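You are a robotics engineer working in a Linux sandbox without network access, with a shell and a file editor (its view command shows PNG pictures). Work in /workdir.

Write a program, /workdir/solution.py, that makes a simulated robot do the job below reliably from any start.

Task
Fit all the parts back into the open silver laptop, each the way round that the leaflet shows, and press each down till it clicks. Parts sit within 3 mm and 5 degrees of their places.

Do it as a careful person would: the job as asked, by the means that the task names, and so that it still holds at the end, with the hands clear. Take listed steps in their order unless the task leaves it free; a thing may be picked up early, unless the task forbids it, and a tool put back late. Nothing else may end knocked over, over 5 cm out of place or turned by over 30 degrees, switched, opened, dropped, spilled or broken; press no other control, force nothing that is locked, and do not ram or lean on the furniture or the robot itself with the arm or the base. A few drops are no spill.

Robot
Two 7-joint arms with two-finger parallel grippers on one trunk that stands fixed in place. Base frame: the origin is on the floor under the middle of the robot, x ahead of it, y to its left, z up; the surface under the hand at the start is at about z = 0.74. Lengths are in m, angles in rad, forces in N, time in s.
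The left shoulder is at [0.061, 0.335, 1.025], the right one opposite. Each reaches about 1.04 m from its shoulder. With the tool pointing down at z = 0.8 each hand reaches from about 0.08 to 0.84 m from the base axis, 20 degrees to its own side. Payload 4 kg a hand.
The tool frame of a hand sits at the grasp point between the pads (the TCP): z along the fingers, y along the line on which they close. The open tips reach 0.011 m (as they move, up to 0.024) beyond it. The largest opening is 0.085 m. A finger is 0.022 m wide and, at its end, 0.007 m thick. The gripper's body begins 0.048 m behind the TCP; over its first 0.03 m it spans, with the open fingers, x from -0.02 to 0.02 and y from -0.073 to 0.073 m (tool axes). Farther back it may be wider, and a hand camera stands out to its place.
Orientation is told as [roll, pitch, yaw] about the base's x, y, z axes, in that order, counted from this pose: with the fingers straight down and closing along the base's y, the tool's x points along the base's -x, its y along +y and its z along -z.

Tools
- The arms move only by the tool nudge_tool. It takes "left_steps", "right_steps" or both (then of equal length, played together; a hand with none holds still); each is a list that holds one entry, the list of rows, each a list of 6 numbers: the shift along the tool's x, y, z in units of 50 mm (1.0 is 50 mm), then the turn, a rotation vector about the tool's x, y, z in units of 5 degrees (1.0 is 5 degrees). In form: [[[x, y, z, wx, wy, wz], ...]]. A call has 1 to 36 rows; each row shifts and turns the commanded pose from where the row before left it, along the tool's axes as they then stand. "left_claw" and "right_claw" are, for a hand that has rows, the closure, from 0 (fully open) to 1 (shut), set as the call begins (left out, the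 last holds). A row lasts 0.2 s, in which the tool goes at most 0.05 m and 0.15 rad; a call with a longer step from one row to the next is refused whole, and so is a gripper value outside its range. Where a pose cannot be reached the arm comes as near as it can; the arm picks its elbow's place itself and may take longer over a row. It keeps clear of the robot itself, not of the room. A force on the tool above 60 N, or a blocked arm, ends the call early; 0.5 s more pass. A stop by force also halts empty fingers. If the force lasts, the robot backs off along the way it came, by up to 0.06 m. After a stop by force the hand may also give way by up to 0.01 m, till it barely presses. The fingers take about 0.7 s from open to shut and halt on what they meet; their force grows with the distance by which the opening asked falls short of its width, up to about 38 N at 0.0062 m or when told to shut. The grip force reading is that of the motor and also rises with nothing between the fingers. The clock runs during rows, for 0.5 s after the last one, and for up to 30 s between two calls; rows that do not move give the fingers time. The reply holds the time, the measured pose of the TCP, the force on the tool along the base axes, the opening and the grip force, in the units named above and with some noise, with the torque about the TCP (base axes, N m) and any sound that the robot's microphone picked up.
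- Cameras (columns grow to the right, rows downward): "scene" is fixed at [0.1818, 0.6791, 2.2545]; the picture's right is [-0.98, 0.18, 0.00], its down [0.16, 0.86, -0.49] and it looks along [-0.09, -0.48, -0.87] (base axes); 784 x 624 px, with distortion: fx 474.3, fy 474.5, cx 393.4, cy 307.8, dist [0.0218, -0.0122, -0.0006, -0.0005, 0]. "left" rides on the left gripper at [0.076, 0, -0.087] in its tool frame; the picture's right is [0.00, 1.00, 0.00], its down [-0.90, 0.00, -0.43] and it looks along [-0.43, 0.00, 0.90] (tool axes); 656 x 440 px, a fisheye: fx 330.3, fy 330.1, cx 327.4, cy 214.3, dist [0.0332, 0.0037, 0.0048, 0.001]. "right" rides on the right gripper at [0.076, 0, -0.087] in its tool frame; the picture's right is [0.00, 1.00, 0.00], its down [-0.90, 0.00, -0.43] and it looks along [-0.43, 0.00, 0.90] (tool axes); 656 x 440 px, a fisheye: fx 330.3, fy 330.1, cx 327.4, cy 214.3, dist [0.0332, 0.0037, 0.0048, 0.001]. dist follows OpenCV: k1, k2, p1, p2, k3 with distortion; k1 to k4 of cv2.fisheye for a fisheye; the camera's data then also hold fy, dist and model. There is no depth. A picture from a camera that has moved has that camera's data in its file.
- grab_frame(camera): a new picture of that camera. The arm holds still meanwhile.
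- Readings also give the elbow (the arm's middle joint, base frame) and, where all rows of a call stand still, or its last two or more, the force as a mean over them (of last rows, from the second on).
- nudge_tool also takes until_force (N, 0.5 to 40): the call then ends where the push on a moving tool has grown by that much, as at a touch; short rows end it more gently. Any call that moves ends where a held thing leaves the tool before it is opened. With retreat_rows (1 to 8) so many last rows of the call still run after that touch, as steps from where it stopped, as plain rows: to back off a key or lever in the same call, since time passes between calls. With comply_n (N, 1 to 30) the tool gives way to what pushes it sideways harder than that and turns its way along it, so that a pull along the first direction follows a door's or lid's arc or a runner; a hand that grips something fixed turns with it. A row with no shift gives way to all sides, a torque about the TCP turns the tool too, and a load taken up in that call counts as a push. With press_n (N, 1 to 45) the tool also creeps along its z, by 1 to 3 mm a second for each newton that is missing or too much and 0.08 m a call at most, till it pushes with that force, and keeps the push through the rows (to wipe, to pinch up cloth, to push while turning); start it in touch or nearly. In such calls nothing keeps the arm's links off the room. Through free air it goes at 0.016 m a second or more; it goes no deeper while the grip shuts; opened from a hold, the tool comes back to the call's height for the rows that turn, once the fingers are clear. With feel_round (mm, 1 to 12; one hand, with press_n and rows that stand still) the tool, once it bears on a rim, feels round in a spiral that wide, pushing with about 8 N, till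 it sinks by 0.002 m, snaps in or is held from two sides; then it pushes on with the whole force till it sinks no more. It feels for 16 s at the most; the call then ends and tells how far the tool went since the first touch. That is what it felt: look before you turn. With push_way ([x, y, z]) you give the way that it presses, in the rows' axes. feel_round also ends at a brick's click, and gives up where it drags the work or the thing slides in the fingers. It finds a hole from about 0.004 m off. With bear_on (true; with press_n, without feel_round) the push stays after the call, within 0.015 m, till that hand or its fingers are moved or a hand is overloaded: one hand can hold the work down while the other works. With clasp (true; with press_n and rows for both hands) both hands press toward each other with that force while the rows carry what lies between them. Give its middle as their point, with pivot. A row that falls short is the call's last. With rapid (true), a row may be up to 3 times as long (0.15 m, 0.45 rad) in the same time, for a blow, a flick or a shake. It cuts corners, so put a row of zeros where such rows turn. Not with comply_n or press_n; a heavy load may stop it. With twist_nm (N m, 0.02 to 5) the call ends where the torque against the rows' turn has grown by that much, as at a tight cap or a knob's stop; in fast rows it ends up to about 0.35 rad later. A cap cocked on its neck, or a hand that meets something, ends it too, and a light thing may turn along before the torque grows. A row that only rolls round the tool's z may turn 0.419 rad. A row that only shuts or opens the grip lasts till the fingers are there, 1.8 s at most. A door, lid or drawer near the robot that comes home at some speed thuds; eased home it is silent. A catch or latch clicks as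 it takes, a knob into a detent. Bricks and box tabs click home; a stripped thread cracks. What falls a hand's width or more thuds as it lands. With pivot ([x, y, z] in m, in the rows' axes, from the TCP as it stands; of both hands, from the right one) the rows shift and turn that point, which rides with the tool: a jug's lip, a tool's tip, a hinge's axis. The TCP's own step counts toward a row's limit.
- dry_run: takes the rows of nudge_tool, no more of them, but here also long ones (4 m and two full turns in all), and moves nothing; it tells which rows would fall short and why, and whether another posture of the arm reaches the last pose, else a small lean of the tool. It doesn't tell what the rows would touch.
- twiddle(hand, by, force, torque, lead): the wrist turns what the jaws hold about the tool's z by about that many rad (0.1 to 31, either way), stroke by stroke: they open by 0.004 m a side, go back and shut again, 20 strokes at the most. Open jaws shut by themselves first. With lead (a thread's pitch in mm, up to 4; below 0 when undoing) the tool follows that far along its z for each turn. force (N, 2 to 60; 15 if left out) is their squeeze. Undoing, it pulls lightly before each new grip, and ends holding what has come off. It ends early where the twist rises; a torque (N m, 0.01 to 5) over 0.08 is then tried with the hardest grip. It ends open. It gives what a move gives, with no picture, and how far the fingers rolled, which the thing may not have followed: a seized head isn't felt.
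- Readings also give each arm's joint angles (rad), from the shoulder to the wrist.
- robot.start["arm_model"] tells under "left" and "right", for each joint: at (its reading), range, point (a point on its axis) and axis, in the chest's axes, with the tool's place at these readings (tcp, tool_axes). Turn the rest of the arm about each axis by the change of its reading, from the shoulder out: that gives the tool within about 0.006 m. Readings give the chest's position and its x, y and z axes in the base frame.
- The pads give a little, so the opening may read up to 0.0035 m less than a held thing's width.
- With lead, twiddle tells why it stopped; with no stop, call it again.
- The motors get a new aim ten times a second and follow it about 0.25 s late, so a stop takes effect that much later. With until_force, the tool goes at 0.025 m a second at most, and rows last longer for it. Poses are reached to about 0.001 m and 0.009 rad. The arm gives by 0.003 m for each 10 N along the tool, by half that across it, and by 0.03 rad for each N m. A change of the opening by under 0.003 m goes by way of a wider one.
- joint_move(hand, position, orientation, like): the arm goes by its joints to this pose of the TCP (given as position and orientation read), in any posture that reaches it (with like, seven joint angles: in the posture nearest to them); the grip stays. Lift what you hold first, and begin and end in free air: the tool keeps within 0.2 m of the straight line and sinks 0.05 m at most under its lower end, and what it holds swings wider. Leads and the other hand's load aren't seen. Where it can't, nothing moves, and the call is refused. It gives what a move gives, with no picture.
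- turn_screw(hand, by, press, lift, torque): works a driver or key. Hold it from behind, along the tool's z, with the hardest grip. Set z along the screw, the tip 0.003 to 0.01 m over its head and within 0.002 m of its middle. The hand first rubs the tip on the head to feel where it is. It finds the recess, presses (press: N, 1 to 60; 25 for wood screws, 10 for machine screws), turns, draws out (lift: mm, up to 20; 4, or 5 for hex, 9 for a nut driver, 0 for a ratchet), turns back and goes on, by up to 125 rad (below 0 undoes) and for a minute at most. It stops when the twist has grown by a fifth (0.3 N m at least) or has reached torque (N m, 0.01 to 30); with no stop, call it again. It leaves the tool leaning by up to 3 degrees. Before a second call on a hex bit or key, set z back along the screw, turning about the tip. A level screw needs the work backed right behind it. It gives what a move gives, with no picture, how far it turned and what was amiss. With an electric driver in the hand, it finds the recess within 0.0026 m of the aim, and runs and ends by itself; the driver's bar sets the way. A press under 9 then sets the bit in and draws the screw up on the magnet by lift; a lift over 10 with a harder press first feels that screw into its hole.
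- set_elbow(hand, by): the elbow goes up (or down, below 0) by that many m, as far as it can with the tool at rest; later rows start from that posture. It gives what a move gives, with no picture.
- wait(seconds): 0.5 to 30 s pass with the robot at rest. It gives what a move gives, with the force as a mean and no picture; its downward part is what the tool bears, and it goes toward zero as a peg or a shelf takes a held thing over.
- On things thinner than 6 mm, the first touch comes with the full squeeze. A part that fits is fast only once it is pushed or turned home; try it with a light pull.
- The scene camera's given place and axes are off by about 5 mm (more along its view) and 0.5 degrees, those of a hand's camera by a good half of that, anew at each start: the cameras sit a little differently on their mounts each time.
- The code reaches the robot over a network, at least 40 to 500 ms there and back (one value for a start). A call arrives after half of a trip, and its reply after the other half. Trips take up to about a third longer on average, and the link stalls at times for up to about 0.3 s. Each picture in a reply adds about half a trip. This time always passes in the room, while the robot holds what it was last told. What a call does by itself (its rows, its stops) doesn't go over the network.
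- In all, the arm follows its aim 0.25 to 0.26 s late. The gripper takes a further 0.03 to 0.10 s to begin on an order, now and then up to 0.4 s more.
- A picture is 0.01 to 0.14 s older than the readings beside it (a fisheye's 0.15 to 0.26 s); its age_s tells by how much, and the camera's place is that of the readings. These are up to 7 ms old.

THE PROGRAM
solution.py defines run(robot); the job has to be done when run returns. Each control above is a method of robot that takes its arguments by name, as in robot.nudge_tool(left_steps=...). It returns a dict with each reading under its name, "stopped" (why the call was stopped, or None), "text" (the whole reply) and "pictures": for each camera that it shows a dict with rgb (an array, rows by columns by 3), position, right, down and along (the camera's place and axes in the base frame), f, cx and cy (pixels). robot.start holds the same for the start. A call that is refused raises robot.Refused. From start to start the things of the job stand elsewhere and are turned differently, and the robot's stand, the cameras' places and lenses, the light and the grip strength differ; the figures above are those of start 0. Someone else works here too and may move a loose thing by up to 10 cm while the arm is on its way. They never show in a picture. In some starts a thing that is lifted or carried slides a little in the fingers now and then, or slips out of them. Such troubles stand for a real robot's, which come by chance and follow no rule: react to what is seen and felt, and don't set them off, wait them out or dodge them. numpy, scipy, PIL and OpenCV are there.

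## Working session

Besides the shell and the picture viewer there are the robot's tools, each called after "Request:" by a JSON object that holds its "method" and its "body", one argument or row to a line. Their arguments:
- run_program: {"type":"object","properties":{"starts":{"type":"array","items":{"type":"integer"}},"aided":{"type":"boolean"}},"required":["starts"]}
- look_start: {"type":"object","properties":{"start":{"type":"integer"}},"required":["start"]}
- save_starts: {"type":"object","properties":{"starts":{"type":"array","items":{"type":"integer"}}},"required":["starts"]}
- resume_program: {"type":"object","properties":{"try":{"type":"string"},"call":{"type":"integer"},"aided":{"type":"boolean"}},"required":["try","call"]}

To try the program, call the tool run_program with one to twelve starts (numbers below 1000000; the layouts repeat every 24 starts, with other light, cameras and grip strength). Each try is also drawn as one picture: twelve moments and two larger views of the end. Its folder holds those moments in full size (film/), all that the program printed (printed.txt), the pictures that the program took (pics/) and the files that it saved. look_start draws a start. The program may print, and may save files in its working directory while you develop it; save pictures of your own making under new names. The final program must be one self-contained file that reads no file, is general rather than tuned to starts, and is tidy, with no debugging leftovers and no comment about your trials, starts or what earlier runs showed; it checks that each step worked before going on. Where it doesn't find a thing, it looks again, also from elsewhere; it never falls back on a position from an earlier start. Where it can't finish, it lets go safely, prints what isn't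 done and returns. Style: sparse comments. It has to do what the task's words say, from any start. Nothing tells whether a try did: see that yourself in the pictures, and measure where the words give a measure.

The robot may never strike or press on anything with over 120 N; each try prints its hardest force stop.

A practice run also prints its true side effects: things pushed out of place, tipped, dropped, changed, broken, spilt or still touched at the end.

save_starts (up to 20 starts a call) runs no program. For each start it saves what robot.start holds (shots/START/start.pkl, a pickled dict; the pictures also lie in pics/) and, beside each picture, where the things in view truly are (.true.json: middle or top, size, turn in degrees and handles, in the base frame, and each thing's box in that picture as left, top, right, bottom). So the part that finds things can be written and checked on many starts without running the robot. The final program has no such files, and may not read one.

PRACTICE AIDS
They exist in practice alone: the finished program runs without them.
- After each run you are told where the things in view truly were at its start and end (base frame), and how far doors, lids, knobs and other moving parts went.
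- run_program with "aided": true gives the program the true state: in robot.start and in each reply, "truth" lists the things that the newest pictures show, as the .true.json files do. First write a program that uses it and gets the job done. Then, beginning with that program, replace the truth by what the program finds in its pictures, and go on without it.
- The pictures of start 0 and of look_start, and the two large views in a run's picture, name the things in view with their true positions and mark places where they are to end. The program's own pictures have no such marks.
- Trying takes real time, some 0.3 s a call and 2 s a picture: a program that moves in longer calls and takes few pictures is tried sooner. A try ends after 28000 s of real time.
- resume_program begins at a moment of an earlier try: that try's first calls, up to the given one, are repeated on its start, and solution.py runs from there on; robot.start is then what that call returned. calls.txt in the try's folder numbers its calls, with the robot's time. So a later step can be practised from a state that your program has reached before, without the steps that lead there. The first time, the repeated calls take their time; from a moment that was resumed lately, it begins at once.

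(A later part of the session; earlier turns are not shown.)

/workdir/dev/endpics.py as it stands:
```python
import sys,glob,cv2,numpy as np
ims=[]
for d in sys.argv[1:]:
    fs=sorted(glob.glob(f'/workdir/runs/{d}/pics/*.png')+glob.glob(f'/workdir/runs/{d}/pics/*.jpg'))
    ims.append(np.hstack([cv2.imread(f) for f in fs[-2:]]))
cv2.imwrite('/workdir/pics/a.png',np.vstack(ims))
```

View /workdir/pics/a.png

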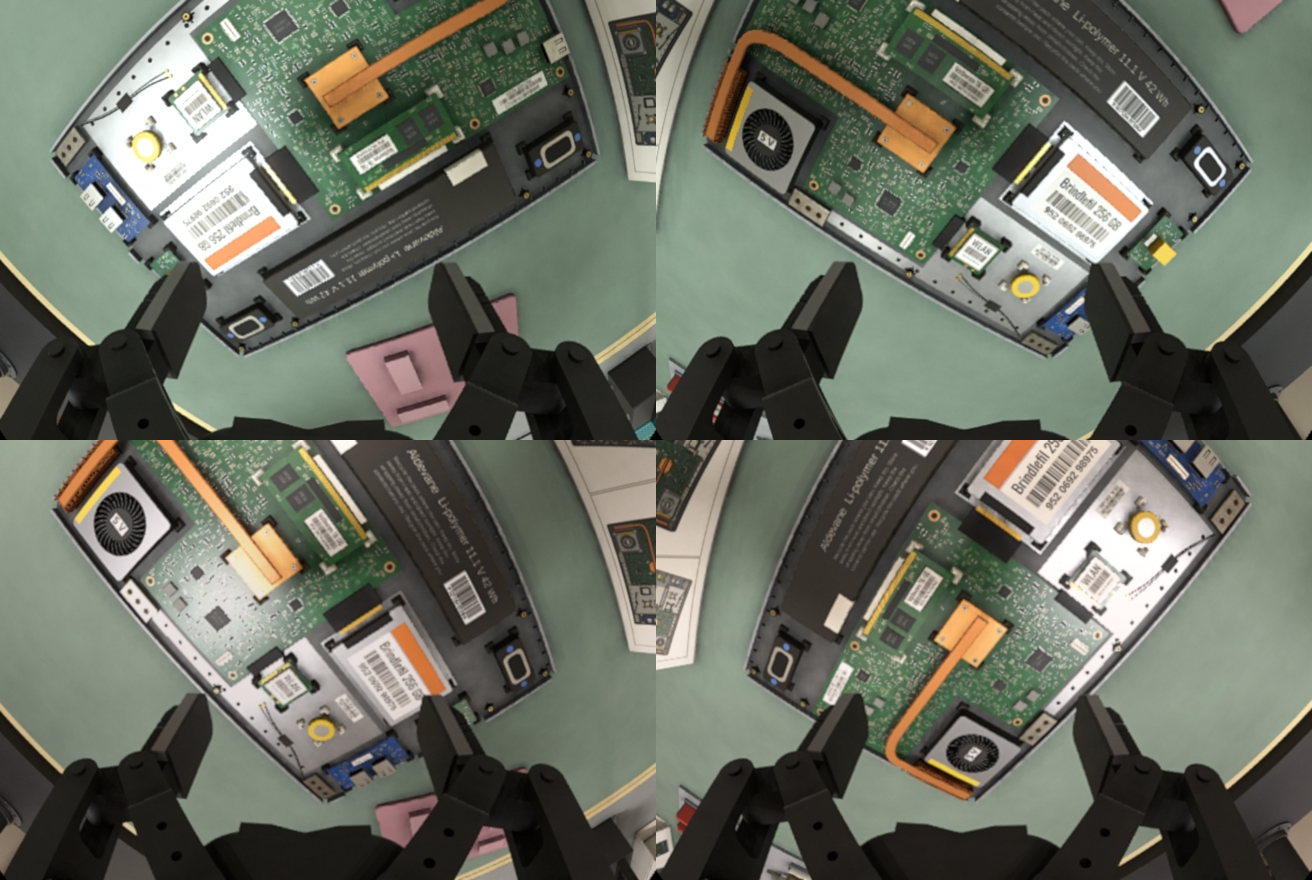

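Request:
{"method": "run_program", "body": {
  "starts": [7200,7201,7202,7203,7204,7205,7206,7207,7208,7209,7210,7211]
}}

```text
start 7200: the program ran to its end; ended at 531 s after 231 calls; force stops 0; side effects: none; picture: runs/045_start7200/film.png
truly, at the start (base frame, m): silver laptop middle [0.71, -0.048, 0.75], turned -90.0 degrees; blower fan middle [0.895, 0.237, 0.745], turned 98.0 degrees; copper heat pipe middle [0.712, 0.215, 0.744], turned 16.0 degrees; laptop ram board middle [0.679, -0.3, 0.756], turned -92.0 degrees; wifi module middle [0.765, -0.284, 0.756], turned -92.0 degrees; yellow clock cell middle [0.764, -0.332, 0.757], turned -92.0 degrees; slim disk middle [0.523, -0.308, 0.744], turned -62.0 degrees; blue port board middle [0.678, -0.38, 0.758], turned -92.0 degrees; charging board middle [0.762, -0.382, 0.76], turned -92.0 degrees; flat battery middle [0.731, 0.337, 0.745], turned -1.0 degrees; laptop speaker middle [0.521, 0.056, 0.745], turned 164.0 degrees; laptop speaker middle [0.447, -0.001, 0.745], turned -51.0 degrees; power module middle [0.643, 0.412, 0.766], turned -90.0 degrees; pink parts rest middle [0.716, -0.333, 0.747], turned -92.0 degrees; finned heat sink middle [0.643, 0.49, 0.763], turned -90.0 degrees; red ram stick middle [0.785, 0.408, 0.763], turned -90.0 degrees
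truly, at the end (base frame, m): silver laptop middle [0.709, -0.048, 0.75], turned -90.0 degrees; blower fan middle [0.633, 0.064, 0.756], turned -90.0 degrees; copper heat pipe middle [0.657, 0.04, 0.759], turned -90.0 degrees; laptop ram board middle [0.735, -0.01, 0.759], turned -90.0 degrees; wifi module middle [0.647, -0.094, 0.757], turned -90.0 degrees; charging board middle [0.73, -0.197, 0.76], turned -90.0 degrees; flat battery middle [0.788, -0.048, 0.756], turned -90.0 degrees; laptop speaker middle [0.796, -0.18, 0.756], turned 90.0 degrees; laptop speaker middle [0.795, 0.084, 0.756], turned 90.0 degrees; cooler fan middle [0.623, 0.588, 0.753], turned -90.0 degrees; finned heat sink middle [0.643, 0.49, 0.763], turned -90.0 degrees
fan: stopped in row 12 (left hand): the held thing left the tool; the commanded pose is now the measured one
heat pipe: it slipped out of the fingers
All parts have clicked home.

start 7201: the program ran to its end; ended at 407 s after 170 calls; force stops 0; side effects: none; picture: runs/045_start7201/film.png
truly, at the start (base frame, m): silver laptop middle [0.521, 0.025, 0.75], turned -179.0 degrees; blower fan middle [0.443, 0.204, 0.745], turned 31.0 degrees; copper heat pipe middle [0.613, 0.259, 0.744], turned -90.0 degrees; laptop ram board middle [0.501, -0.242, 0.756], turned -113.0 degrees; wifi module middle [0.587, -0.259, 0.756], turned -113.0 degrees; yellow clock cell middle [0.568, -0.303, 0.757], turned -113.0 degrees; slim disk middle [0.724, -0.387, 0.744], turned 4.0 degrees; blue port board middle [0.471, -0.316, 0.758], turned -113.0 degrees; charging board middle [0.548, -0.349, 0.76], turned -113.0 degrees; flat battery middle [0.778, 0.268, 0.745], turned -91.0 degrees; laptop speaker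 middle [0.557, 0.395, 0.745], turned -84.0 degrees; laptop speaker middle [0.325, 0.227, 0.745], turned 4.0 degrees; pink parts rest middle [0.523, -0.286, 0.747], turned -113.0 degrees; power module middle [0.543, 0.462, 0.766], turned -90.0 degrees; red ram stick middle [0.685, 0.458, 0.763], turned -90.0 degrees; leaflet middle [0.872, -0.069, 0.873], turned -88.0 degrees
truly, at the end (base frame, m): silver laptop middle [0.521, 0.025, 0.75], turned -179.0 degrees; blower fan middle [0.632, 0.103, 0.756], turned -179.0 degrees; copper heat pipe middle [0.609, 0.079, 0.759], turned -179.0 degrees; laptop ram board middle [0.56, 0.0, 0.759], turned -179.0 degrees; wifi module middle [0.474, 0.086, 0.757], turned -180.0 degrees; yellow clock cell middle [0.428, 0.088, 0.756], turned -111.0 degrees; slim disk middle [0.442, 0.016, 0.756], turned -179.0 degrees; blue port board middle [0.373, 0.079, 0.758], turned -179.0 degrees; charging board middle [0.373, 0.003, 0.76], turned -179.0 degrees; flat battery middle [0.523, -0.054, 0.756], turned -179.0 degrees; laptop speaker middle [0.391, -0.063, 0.756], turned 1.0 degrees; laptop speaker middle [0.655, -0.058, 0.756], turned -179.0 degrees; cooler fan middle [0.523, 0.638, 0.753], turned -90.0 degrees; finned heat sink middle [0.543, 0.54, 0.763], turned -90.0 degrees; power module middle [0.543, 0.462, 0.766], turned -90.0 degrees; processor middle [0.603, 0.65, 0.756], turned -90.0 degrees
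All parts have clicked home.

start 7202: the program ran to its end; ended at 458 s after 180 calls; force stops 0; side effects: none; picture: runs/045_start7202/film.png
truly, at the start (base frame, m): silver laptop middle [0.506, -0.139, 0.75], turned -1.0 degrees; blower fan middle [0.449, 0.117, 0.745], turned 39.0 degrees; copper heat pipe middle [0.689, 0.134, 0.744], turned -65.0 degrees; laptop ram board middle [0.49, -0.346, 0.756], turned -109.0 degrees; wifi module middle [0.577, -0.358, 0.756], turned -109.0 degrees; yellow clock cell middle [0.561, -0.403, 0.757], turned -109.0 degrees; slim disk middle [0.685, -0.329, 0.744], turned 123.0 degrees; blue port board middle [0.466, -0.423, 0.758], turned -109.0 degrees; charging board middle [0.545, -0.451, 0.76], turned -109.0 degrees; flat battery middle [0.89, 0.124, 0.745], turned 104.0 degrees; laptop speaker middle [0.431, 0.03, 0.745], turned -171.0 degrees; laptop speaker middle [0.513, 0.245, 0.745], turned -107.0 degrees; pink parts rest middle [0.515, -0.389, 0.747], turned -109.0 degrees; power module middle [0.543, 0.312, 0.766], turned -90.0 degrees; red ram stick middle [0.685, 0.308, 0.763], turned -90.0 degrees; finned heat sink middle [0.543, 0.39, 0.763], turned -90.0 degrees
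truly, at the end (base frame, m): silver laptop middle [0.506, -0.139, 0.75], turned -1.0 degrees; blower fan middle [0.393, -0.213, 0.756], turned -1.0 degrees; copper heat pipe middle [0.417, -0.19, 0.759], turned -1.0 degrees; laptop ram board middle [0.469, -0.112, 0.759], turned -1.0 degrees; wifi module middle [0.551, -0.201, 0.757], turned 0.0 degrees; yellow clock cell middle [0.597, -0.204, 0.756], turned -106.0 degrees; slim disk middle [0.586, -0.132, 0.756], turned -1.0 degrees; blue port board middle [0.652, -0.197, 0.758], turned -1.0 degrees; charging board middle [0.656, -0.121, 0.76], turned -1.0 degrees; flat battery middle [0.507, -0.06, 0.756], turned -1.0 degrees; laptop speaker middle [0.376, -0.051, 0.756], turned 179.0 degrees; laptop speaker middle [0.639, -0.055, 0.756], turned -1.0 degrees; pink parts rest middle [0.515, -0.389, 0.747], turned -109.0 degrees; processor middle [0.603, 0.5, 0.756], turned -90.0 degrees; finned heat sink middle [0.543, 0.39, 0.763], turned -90.0 degrees; black video plug middle [0.625, -0.765, 0.745], turned -90.0 degrees
All parts have clicked home.

start 7203: the program ran to its end; ended at 497 s after 207 calls; force stops 0; side effects: none; picture: runs/045_start7203/film.png
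truly, at the start (base frame, m): silver laptop middle [0.64, 0.031, 0.75], turned -91.0 degrees; blower fan middle [0.395, 0.318, 0.745], turned -42.0 degrees; copper heat pipe middle [0.625, 0.356, 0.744], turned -92.0 degrees; laptop ram board middle [0.536, -0.237, 0.756], turned -83.0 degrees; wifi module middle [0.62, -0.209, 0.756], turned -83.0 degrees; yellow clock cell middle [0.625, -0.256, 0.757], turned -83.0 degrees; slim disk middle [0.731, -0.3, 0.744], turned -82.0 degrees; blue port board middle [0.548, -0.316, 0.758], turned -83.0 degrees; charging board middle [0.631, -0.306, 0.76], turned -83.0 degrees; flat battery middle [0.823, 0.413, 0.745], turned 19.0 degrees; laptop speaker middle [0.455, 0.148, 0.745], turned -105.0 degrees; laptop speaker middle [0.39, 0.154, 0.745], turned -159.0 degrees; pink parts rest middle [0.578, -0.264, 0.747], turned -83.0 degrees; power module middle [0.543, 0.512, 0.766], turned -90.0 degrees; black video plug middle [0.625, -0.565, 0.745], turned -90.0 degrees; red ram stick middle [0.685, 0.508, 0.763], turned -90.0 degrees
truly, at the end (base frame, m): silver laptop middle [0.638, 0.032, 0.75], turned -91.0 degrees; blower fan middle [0.565, 0.146, 0.756], turned -91.0 degrees; copper heat pipe middle [0.588, 0.122, 0.759], turned -91.0 degrees; laptop ram board middle [0.666, 0.07, 0.759], turned -89.0 degrees; wifi module middle [0.575, -0.012, 0.757], turned -91.0 degrees; yellow clock cell middle [0.572, -0.058, 0.756], turned -84.0 degrees; slim disk middle [0.644, -0.048, 0.756], turned -91.0 degrees; blue port board middle [0.579, -0.113, 0.758], turned -91.0 degrees; charging board middle [0.655, -0.117, 0.76], turned -92.0 degrees; flat battery middle [0.717, 0.031, 0.756], turned -91.0 degrees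; laptop speaker middle [0.727, 0.162, 0.756], turned 89.0 degrees; laptop speaker middle [0.721, -0.101, 0.756], turned 89.0 degrees; cooler fan middle [0.523, 0.688, 0.753], turned -90.0 degrees; card rack middle [0.623, 0.612, 0.747], turned -90.0 degrees; black video plug middle [0.625, -0.565, 0.745], turned -90.0 degrees
fan: stopped in row 9 (right hand): the held thing left the tool; the commanded pose is now the measured one
All parts have clicked home.

start 7204: the program ran to its end; ended at 449 s after 198 calls; force stops 0; side effects: none; picture: runs/045_start7204/film.png
truly, at the start (base frame, m): silver laptop middle [0.641, 0.055, 0.75], turned -87.0 degrees; blower fan middle [0.412, -0.004, 0.745], turned -85.0 degrees; copper heat pipe middle [0.611, 0.405, 0.744], turned -75.0 degrees; laptop ram board middle [0.548, -0.219, 0.756], turned -116.0 degrees; wifi module middle [0.634, -0.241, 0.756], turned -116.0 degrees; yellow clock cell middle [0.613, -0.284, 0.757], turned -116.0 degrees; slim disk middle [0.759, -0.307, 0.744], turned -64.0 degrees; blue port board middle [0.515, -0.292, 0.758], turned -116.0 degrees; charging board middle [0.591, -0.329, 0.76], turned -116.0 degrees; flat battery middle [0.795, 0.42, 0.745], turned -40.0 degrees; laptop speaker middle [0.32, 0.374, 0.745], turned 131.0 degrees; laptop speaker middle [0.436, 0.258, 0.745], turned 45.0 degrees; pink parts rest middle [0.569, -0.265, 0.747], turned -116.0 degrees; black video plug middle [0.625, -0.515, 0.745], turned -90.0 degrees; power module middle [0.543, 0.562, 0.766], turned -90.0 degrees; leaflet middle [0.893, 0.054, 0.873], turned -90.0 degrees
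truly, at the end (base frame, m): silver laptop middle [0.641, 0.055, 0.75], turned -87.0 degrees; blower fan middle [0.56, 0.163, 0.756], turned -87.0 degrees; copper heat pipe middle [0.585, 0.141, 0.759], turned -87.0 degrees; laptop ram board middle [0.666, 0.094, 0.759], turned -87.0 degrees; wifi module middle [0.582, 0.006, 0.757], turned -88.0 degrees; yellow clock cell middle [0.582, -0.04, 0.756], turned -115.0 degrees; slim disk middle [0.653, -0.024, 0.756], turned -88.0 degrees; blue port board middle [0.592, -0.094, 0.758], turned -87.0 degrees; charging board middle [0.668, -0.093, 0.76], turned -87.0 degrees; flat battery middle [0.72, 0.059, 0.756], turned -87.0 degrees; laptop speaker middle [0.734, -0.073, 0.756], turned 92.0 degrees; laptop speaker middle [0.721, 0.191, 0.756], turned -87.0 degrees; card rack middle [0.623, 0.662, 0.747], turned -90.0 degrees; black video plug middle [0.625, -0.515, 0.745], turned -90.0 degrees; red ram stick middle [0.685, 0.6, 0.763], turned -90.0 degrees; red ram stick middle [0.685, 0.558, 0.763], turned -90.0 degrees
speaker: it did not click
All parts have clicked home.

start 7205: the program ran to its end; ended at 461 s after 196 calls; force stops 0; side effects: none; picture: runs/045_start7205/film.png
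truly, at the start (base frame, m): silver laptop middle [0.63, 0.04, 0.75], turned -86.0 degrees; blower fan middle [0.347, 0.236, 0.745], turned -71.0 degrees; copper heat pipe middle [0.648, 0.327, 0.744], turned -103.0 degrees; laptop ram board middle [0.531, -0.228, 0.756], turned -80.0 degrees; wifi module middle [0.612, -0.195, 0.756], turned -80.0 degrees; yellow clock cell middle [0.621, -0.242, 0.757], turned -80.0 degrees; slim disk middle [0.739, -0.314, 0.744], turned 34.0 degrees; blue port board middle [0.546, -0.306, 0.758], turned -80.0 degrees; charging board middle [0.629, -0.292, 0.76], turned -80.0 degrees; flat battery middle [0.866, 0.291, 0.745], turned 170.0 degrees; laptop speaker middle [0.367, 0.045, 0.745], turned -24.0 degrees; laptop speaker middle [0.433, 0.312, 0.745], turned 69.0 degrees; pink parts rest middle [0.574, -0.253, 0.747], turned -80.0 degrees
truly, at the end (base frame, m): silver laptop middle [0.63, 0.04, 0.75], turned -86.0 degrees; blower fan middle [0.546, 0.146, 0.756], turned -86.0 degrees; copper heat pipe middle [0.572, 0.125, 0.759], turned -86.0 degrees; laptop ram board middle [0.653, 0.079, 0.759], turned -86.0 degrees; wifi module middle [0.571, -0.01, 0.757], turned -86.0 degrees; yellow clock cell middle [0.572, -0.056, 0.756], turned -79.0 degrees; slim disk middle [0.643, -0.039, 0.756], turned -86.0 degrees; blue port board middle [0.584, -0.111, 0.758], turned -86.0 degrees; charging board middle [0.66, -0.108, 0.76], turned -85.0 degrees; flat battery middle [0.709, 0.045, 0.756], turned -86.0 degrees; laptop speaker middle [0.724, -0.086, 0.756], turned 94.0 degrees; laptop speaker middle [0.707, 0.177, 0.756], turned -86.0 degrees; cooler fan middle [0.523, 0.688, 0.753], turned -90.0 degrees; finned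 heat sink middle [0.543, 0.59, 0.763], turned -90.0 degrees; power module middle [0.543, 0.512, 0.766], turned -90.0 degrees; processor middle [0.603, 0.7, 0.756], turned -90.0 degrees
All parts have clicked home.

start 7206: the program ran to its end; ended at 465 s after 196 calls; force stops 0; side effects: none; picture: runs/045_start7206/film.png
truly, at the start (base frame, m): silver laptop middle [0.635, 0.007, 0.75], turned -88.0 degrees; blower fan middle [0.448, 0.272, 0.745], turned -56.0 degrees; copper heat pipe middle [0.613, 0.319, 0.744], turned -66.0 degrees; laptop ram board middle [0.509, -0.273, 0.756], turned -84.0 degrees; wifi module middle [0.592, -0.245, 0.756], turned -84.0 degrees; yellow clock cell middle [0.598, -0.293, 0.757], turned -84.0 degrees; slim disk middle [0.717, -0.297, 0.744], turned 154.0 degrees; blue port board middle [0.52, -0.352, 0.758], turned -84.0 degrees; charging board middle [0.603, -0.343, 0.76], turned -84.0 degrees; flat battery middle [0.753, 0.315, 0.745], turned -90.0 degrees; laptop speaker middle [0.444, 0.065, 0.745], turned -59.0 degrees; laptop speaker middle [0.894, 0.238, 0.745], turned 170.0 degrees; pink parts rest middle [0.55, -0.3, 0.747], turned -84.0 degrees; power module middle [0.543, 0.512, 0.766], turned -90.0 degrees; red ram stick middle [0.685, 0.508, 0.763], turned -90.0 degrees; finned heat sink middle [0.543, 0.59, 0.763], turned -90.0 degrees
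truly, at the end (base frame, m): silver laptop middle [0.635, 0.007, 0.75], turned -88.0 degrees; blower fan middle [0.555, 0.116, 0.756], turned -88.0 degrees; copper heat pipe middle [0.58, 0.094, 0.759], turned -88.0 degrees; laptop ram board middle [0.66, 0.046, 0.759], turned -88.0 degrees; wifi module middle [0.575, -0.041, 0.757], turned -87.0 degrees; yellow clock cell middle [0.575, -0.087, 0.756], turned -86.0 degrees; slim disk middle [0.646, -0.072, 0.756], turned -88.0 degrees; blue port board middle [0.585, -0.142, 0.758], turned -88.0 degrees; charging board middle [0.661, -0.141, 0.76], turned -88.0 degrees; flat battery middle [0.714, 0.01, 0.756], turned -88.0 degrees; laptop speaker middle [0.726, -0.121, 0.756], turned 93.0 degrees; laptop speaker middle [0.716, 0.142, 0.756], turned -88.0 degrees; cooler fan middle [0.523, 0.688, 0.753], turned -90.0 degrees; finned heat sink middle [0.543, 0.59, 0.763], turned -90.0 degrees; power module middle [0.543, 0.512, 0.766], turned -90.0 degrees; card rack middle [0.623, 0.612, 0.747], turned -90.0 degrees
All parts have clicked home.

start 7207: the program ran to its end; ended at 507 s after 219 calls; force stops 0; side effects: none; picture: runs/045_start7207/film.png
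truly, at the start (base frame, m): silver laptop middle [0.478, -0.028, 0.75], turned 12.0 degrees; blower fan middle [0.399, 0.229, 0.745], turned 93.0 degrees; copper heat pipe middle [0.644, 0.214, 0.744], turned -90.0 degrees; laptop ram board middle [0.471, -0.381, 0.756], turned -68.0 degrees; wifi module middle [0.543, -0.332, 0.756], turned -68.0 degrees; yellow clock cell middle [0.562, -0.376, 0.757], turned -68.0 degrees; slim disk middle [0.57, -0.23, 0.744], turned -16.0 degrees; blue port board middle [0.503, -0.455, 0.758], turned -68.0 degrees; charging board middle [0.581, -0.423, 0.76], turned -68.0 degrees; flat battery middle [0.787, 0.187, 0.745], turned -69.0 degrees; laptop speaker middle [0.531, 0.208, 0.745], turned 127.0 degrees; laptop speaker middle [0.577, 0.346, 0.745], turned 27.0 degrees; pink parts rest middle [0.518, -0.396, 0.747], turned -68.0 degrees; leaflet middle [0.789, -0.163, 0.873], turned -91.0 degrees; black video plug middle [0.625, -0.665, 0.745], turned -90.0 degrees; power module middle [0.543, 0.412, 0.766], turned -90.0 degrees
truly, at the end (base frame, m): silver laptop middle [0.478, -0.028, 0.75], turned 12.0 degrees; blower fan middle [0.384, -0.125, 0.756], turned 12.0 degrees; copper heat pipe middle [0.402, -0.097, 0.759], turned 11.0 degrees; laptop ram board middle [0.435, -0.01, 0.759], turned 12.0 degrees; wifi module middle [0.536, -0.079, 0.757], turned 12.0 degrees; yellow clock cell middle [0.581, -0.072, 0.756], turned -68.0 degrees; slim disk middle [0.555, -0.004, 0.756], turned 12.0 degrees; blue port board middle [0.633, -0.053, 0.758], turned 11.0 degrees; charging board middle [0.62, 0.022, 0.76], turned 11.0 degrees; flat battery middle [0.462, 0.049, 0.756], turned 12.0 degrees; laptop speaker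 middle [0.59, 0.083, 0.756], turned 12.0 degrees; laptop speaker middle [0.331, 0.03, 0.756], turned 12.0 degrees; finned heat sink middle [0.543, 0.49, 0.763], turned -90.0 degrees; processor middle [0.603, 0.6, 0.756], turned -90.0 degrees; power module middle [0.543, 0.412, 0.766], turned -90.0 degrees; pink parts rest middle [0.518, -0.396, 0.747], turned -68.0 degrees
port board: stopped in row 5 (right hand): the held thing left the tool; the commanded pose is now the measured one
disk: it slipped out of the fingers
All parts have clicked home.

start 7208: the program ran to its end; ended at 480 s after 186 calls; force stops 0; side effects: none; picture: runs/045_start7208/film.png
truly, at the start (base frame, m): silver laptop middle [0.619, -0.073, 0.75], turned -89.0 degrees; blower fan middle [0.411, 0.026, 0.745], turned 130.0 degrees; copper heat pipe middle [0.666, 0.224, 0.744], turned -106.0 degrees; laptop ram board middle [0.451, -0.362, 0.756], turned -65.0 degrees; wifi module middle [0.521, -0.309, 0.756], turned -65.0 degrees; yellow clock cell middle [0.542, -0.352, 0.757], turned -65.0 degrees; slim disk middle [0.684, -0.375, 0.744], turned 9.0 degrees; blue port board middle [0.487, -0.433, 0.758], turned -65.0 degrees; charging board middle [0.563, -0.397, 0.76], turned -65.0 degrees; flat battery middle [0.865, 0.263, 0.745], turned -19.0 degrees; laptop speaker middle [0.548, 0.159, 0.745], turned -123.0 degrees; laptop speaker middle [0.337, 0.139, 0.745], turned 162.0 degrees; pink parts rest middle [0.499, -0.374, 0.747], turned -65.0 degrees; black video plug middle [0.625, -0.665, 0.745], turned -90.0 degrees
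truly, at the end (base frame, m): silver laptop middle [0.619, -0.073, 0.75], turned -89.0 degrees; blower fan middle [0.541, 0.038, 0.756], turned -89.0 degrees; copper heat pipe middle [0.566, 0.015, 0.759], turned -89.0 degrees; laptop ram board middle [0.645, -0.034, 0.759], turned -89.0 degrees; wifi module middle [0.558, -0.12, 0.757], turned -89.0 degrees; yellow clock cell middle [0.557, -0.166, 0.756], turned -64.0 degrees; slim disk middle [0.629, -0.153, 0.756], turned -89.0 degrees; blue port board middle [0.566, -0.221, 0.758], turned -89.0 degrees; charging board middle [0.642, -0.221, 0.76], turned -89.0 degrees; flat battery middle [0.698, -0.071, 0.756], turned -89.0 degrees; laptop speaker middle [0.703, 0.061, 0.756], turned 91.0 degrees; laptop speaker middle [0.708, -0.203, 0.756], turned -89.0 degrees; cooler fan middle [0.523, 0.588, 0.753], turned -90.0 degrees; finned heat sink middle [0.543, 0.49, 0.763], turned -90.0 degrees; processor middle [0.603, 0.6, 0.756], turned -90.0 degrees; power module middle [0.543, 0.412, 0.766], turned -90.0 degrees
All parts have clicked home.

start 7209: the program ran to its end; ended at 597 s after 243 calls; force stops 0; side effects: none; picture: runs/045_start7209/film.png
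truly, at the start (base frame, m): silver laptop middle [0.527, -0.04, 0.75], turned -167.0 degrees; blower fan middle [0.477, 0.322, 0.745], turned -164.0 degrees; copper heat pipe middle [0.637, 0.233, 0.744], turned -100.0 degrees; laptop ram board middle [0.419, -0.274, 0.756], turned -94.0 degrees; wifi module middle [0.506, -0.262, 0.756], turned -94.0 degrees; yellow clock cell middle [0.503, -0.31, 0.757], turned -94.0 degrees; slim disk middle [0.6, -0.274, 0.744], turned -64.0 degrees; blue port board middle [0.416, -0.354, 0.758], turned -94.0 degrees; charging board middle [0.5, -0.36, 0.76], turned -94.0 degrees; flat battery middle [0.808, 0.283, 0.745], turned -147.0 degrees; laptop speaker middle [0.5, 0.198, 0.745], turned -108.0 degrees; laptop speaker middle [0.403, 0.213, 0.745], turned 165.0 degrees; pink parts rest middle [0.455, -0.309, 0.747], turned -94.0 degrees; power module middle [0.543, 0.412, 0.766], turned -90.0 degrees; red ram stick middle [0.685, 0.408, 0.763], turned -90.0 degrees; leaflet middle [0.876, -0.046, 0.873], turned -89.0 degrees
truly, at the end (base frame, m): silver laptop middle [0.527, -0.04, 0.75], turned -167.0 degrees; blower fan middle [0.62, 0.059, 0.756], turned -167.0 degrees; copper heat pipe middle [0.602, 0.03, 0.759], turned -167.0 degrees; laptop ram board middle [0.57, -0.057, 0.759], turned -167.0 degrees; wifi module middle [0.469, 0.01, 0.757], turned -168.0 degrees; yellow clock cell middle [0.424, 0.002, 0.756], turned -92.0 degrees; slim disk middle [0.451, -0.066, 0.756], turned -167.0 degrees; blue port board middle [0.372, -0.018, 0.758], turned -167.0 degrees; charging board middle [0.386, -0.093, 0.76], turned -167.0 degrees; flat battery middle [0.545, -0.117, 0.756], turned -167.0 degrees;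 laptop speaker middle [0.675, -0.095, 0.756], turned -167.0 degrees; laptop speaker middle [0.418, -0.153, 0.756], turned -167.0 degrees; cooler fan middle [0.523, 0.588, 0.753], turned -90.0 degrees; finned heat sink middle [0.543, 0.49, 0.763], turned -90.0 degrees; processor middle [0.603, 0.6, 0.756], turned -90.0 degrees; power module middle [0.543, 0.412, 0.766], turned -90.0 degrees
heat pipe: stopped in row 8 (left hand): the held thing left the tool; the commanded pose is now the measured one
heat pipe: the fingers met something on the way down
speaker: the fingers did not close on it as they should
All parts have clicked home.

start 7210: the program ran to its end; ended at 770 s after 296 calls; force stops 0; side effects: none; picture: runs/045_start7210/film.png
truly, at the start (base frame, m): silver laptop middle [0.54, -0.03, 0.75], turned 171.0 degrees; blower fan middle [0.376, 0.209, 0.745], turned 15.0 degrees; copper heat pipe middle [0.577, 0.236, 0.744], turned 64.0 degrees; laptop ram board middle [0.571, -0.263, 0.756], turned -110.0 degrees; wifi module middle [0.657, -0.276, 0.756], turned -110.0 degrees; yellow clock cell middle [0.641, -0.321, 0.757], turned -110.0 degrees; slim disk middle [0.763, -0.248, 0.744], turned -5.0 degrees; blue port board middle [0.545, -0.339, 0.758], turned -110.0 degrees; charging board middle [0.624, -0.368, 0.76], turned -110.0 degrees; flat battery middle [0.708, 0.398, 0.745], turned 5.0 degrees; laptop speaker middle [0.456, 0.222, 0.745], turned 50.0 degrees; laptop speaker middle [0.703, 0.187, 0.745], turned -145.0 degrees; pink parts rest middle [0.595, -0.307, 0.747], turned -110.0 degrees; leaflet middle [0.893, 0.023, 0.873], turned -88.0 degrees; power module middle [0.543, 0.512, 0.766],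 turned -90.0 degrees
truly, at the end (base frame, m): silver laptop middle [0.541, -0.031, 0.75], turned 172.0 degrees; blower fan middle [0.663, 0.028, 0.756], turned 172.0 degrees; copper heat pipe middle [0.636, 0.008, 0.759], turned 172.0 degrees; laptop ram board middle [0.574, -0.063, 0.759], turned 172.0 degrees; wifi module middle [0.504, 0.037, 0.757], turned 172.0 degrees; yellow clock cell middle [0.459, 0.045, 0.756], turned 37.0 degrees; slim disk middle [0.46, -0.028, 0.756], turned 172.0 degrees; blue port board middle [0.403, 0.045, 0.758], turned 172.0 degrees; charging board middle [0.39, -0.029, 0.76], turned 171.0 degrees; flat battery middle [0.529, -0.11, 0.756], turned 172.0 degrees; laptop speaker middle [0.398, -0.097, 0.756], turned 171.0 degrees; laptop speaker middle [0.659, -0.136, 0.756], turned 171.0 degrees; cooler fan middle [0.523, 0.688, 0.753], turned -90.0 degrees; finned heat sink middle [0.543, 0.59, 0.763], turned -90.0 degrees; power module middle [0.543, 0.512, 0.766], turned -90.0 degrees; processor middle [0.603, 0.7, 0.756], turned -90.0 degrees
clock cell: stopped in row 6 (right hand): the held thing left the tool; the commanded pose is now the measured one
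clock cell: the fingers did not close on it as they should
clock cell: the fingers did not close on it as they should
disk: stopped in row 5 (right hand): the held thing left the tool; the commanded pose is now the measured one
All parts have clicked home.

start 7211: the program ran to its end; ended at 493 s after 202 calls; force stops 0; side effects: none; picture: runs/045_start7211/film.png
truly, at the start (base frame, m): silver laptop middle [0.638, -0.025, 0.75], turned -90.0 degrees; blower fan middle [0.671, 0.243, 0.745], turned 22.0 degrees; copper heat pipe middle [0.334, 0.136, 0.744], turned -78.0 degrees; laptop ram board middle [0.483, -0.29, 0.756], turned -101.0 degrees; wifi module middle [0.571, -0.289, 0.756], turned -101.0 degrees; yellow clock cell middle [0.562, -0.336, 0.757], turned -101.0 degrees; slim disk middle [0.688, -0.345, 0.744], turned -123.0 degrees; blue port board middle [0.47, -0.369, 0.758], turned -101.0 degrees; charging board middle [0.552, -0.385, 0.76], turned -101.0 degrees; flat battery middle [0.822, 0.304, 0.745], turned -48.0 degrees; laptop speaker middle [0.425, 0.282, 0.745], turned 58.0 degrees; laptop speaker middle [0.493, 0.347, 0.745], turned 4.0 degrees; pink parts rest middle [0.514, -0.329, 0.747], turned -101.0 degrees; power module middle [0.543, 0.462, 0.766], turned -90.0 degrees; red ram stick middle [0.685, 0.458, 0.763], turned -90.0 degrees; finned heat sink middle [0.543, 0.54, 0.763], turned -90.0 degrees
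truly, at the end (base frame, m): silver laptop middle [0.638, -0.024, 0.75], turned -90.0 degrees; blower fan middle [0.561, 0.087, 0.756], turned -90.0 degrees; copper heat pipe middle [0.586, 0.064, 0.759], turned -90.0 degrees; laptop ram board middle [0.664, 0.014, 0.759], turned -90.0 degrees; wifi module middle [0.576, -0.071, 0.757], turned -89.0 degrees; yellow clock cell middle [0.574, -0.117, 0.756], turned -100.0 degrees; slim disk middle [0.646, -0.104, 0.756], turned -90.0 degrees; blue port board middle [0.582, -0.172, 0.758], turned -90.0 degrees; charging board middle [0.658, -0.173, 0.76], turned -90.0 degrees; flat battery middle [0.717, -0.024, 0.756], turned -90.0 degrees; laptop speaker middle [0.724, -0.156, 0.756], turned -90.0 degrees; cooler fan middle [0.523, 0.638, 0.753], turned -90.0 degrees; finned heat sink middle [0.543, 0.54, 0.763], turned -90.0 degrees; power module middle [0.543, 0.462, 0.766], turned -90.0 degrees; processor middle [0.603, 0.65, 0.756], turned -90.0 degrees; black video plug middle [0.625, -0.615, 0.745], turned -90.0 degrees
heat pipe: the fingers did not close on it as they should
All parts have clicked home.
```

```bash
cd /workdir && python dev/endpics.py 045_start7200 045_start7211; ls runs/045_start7200; cat runs/045_start7200/printed.txt; tail -3 runs/045_start7200/calls.txt | cut -c1-300
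```

```text
calls.txt
film
film.png
pics
printed.txt
solution.py
fan: stopped in row 12 (left hand): the held thing left the tool; the commanded pose is now the measured one
heat pipe: it slipped out of the fingers
All parts have clicked home.
229 523.9 s nudge_tool
230 524.1 s grab_frame
231 530.5 s nudge_tool
```

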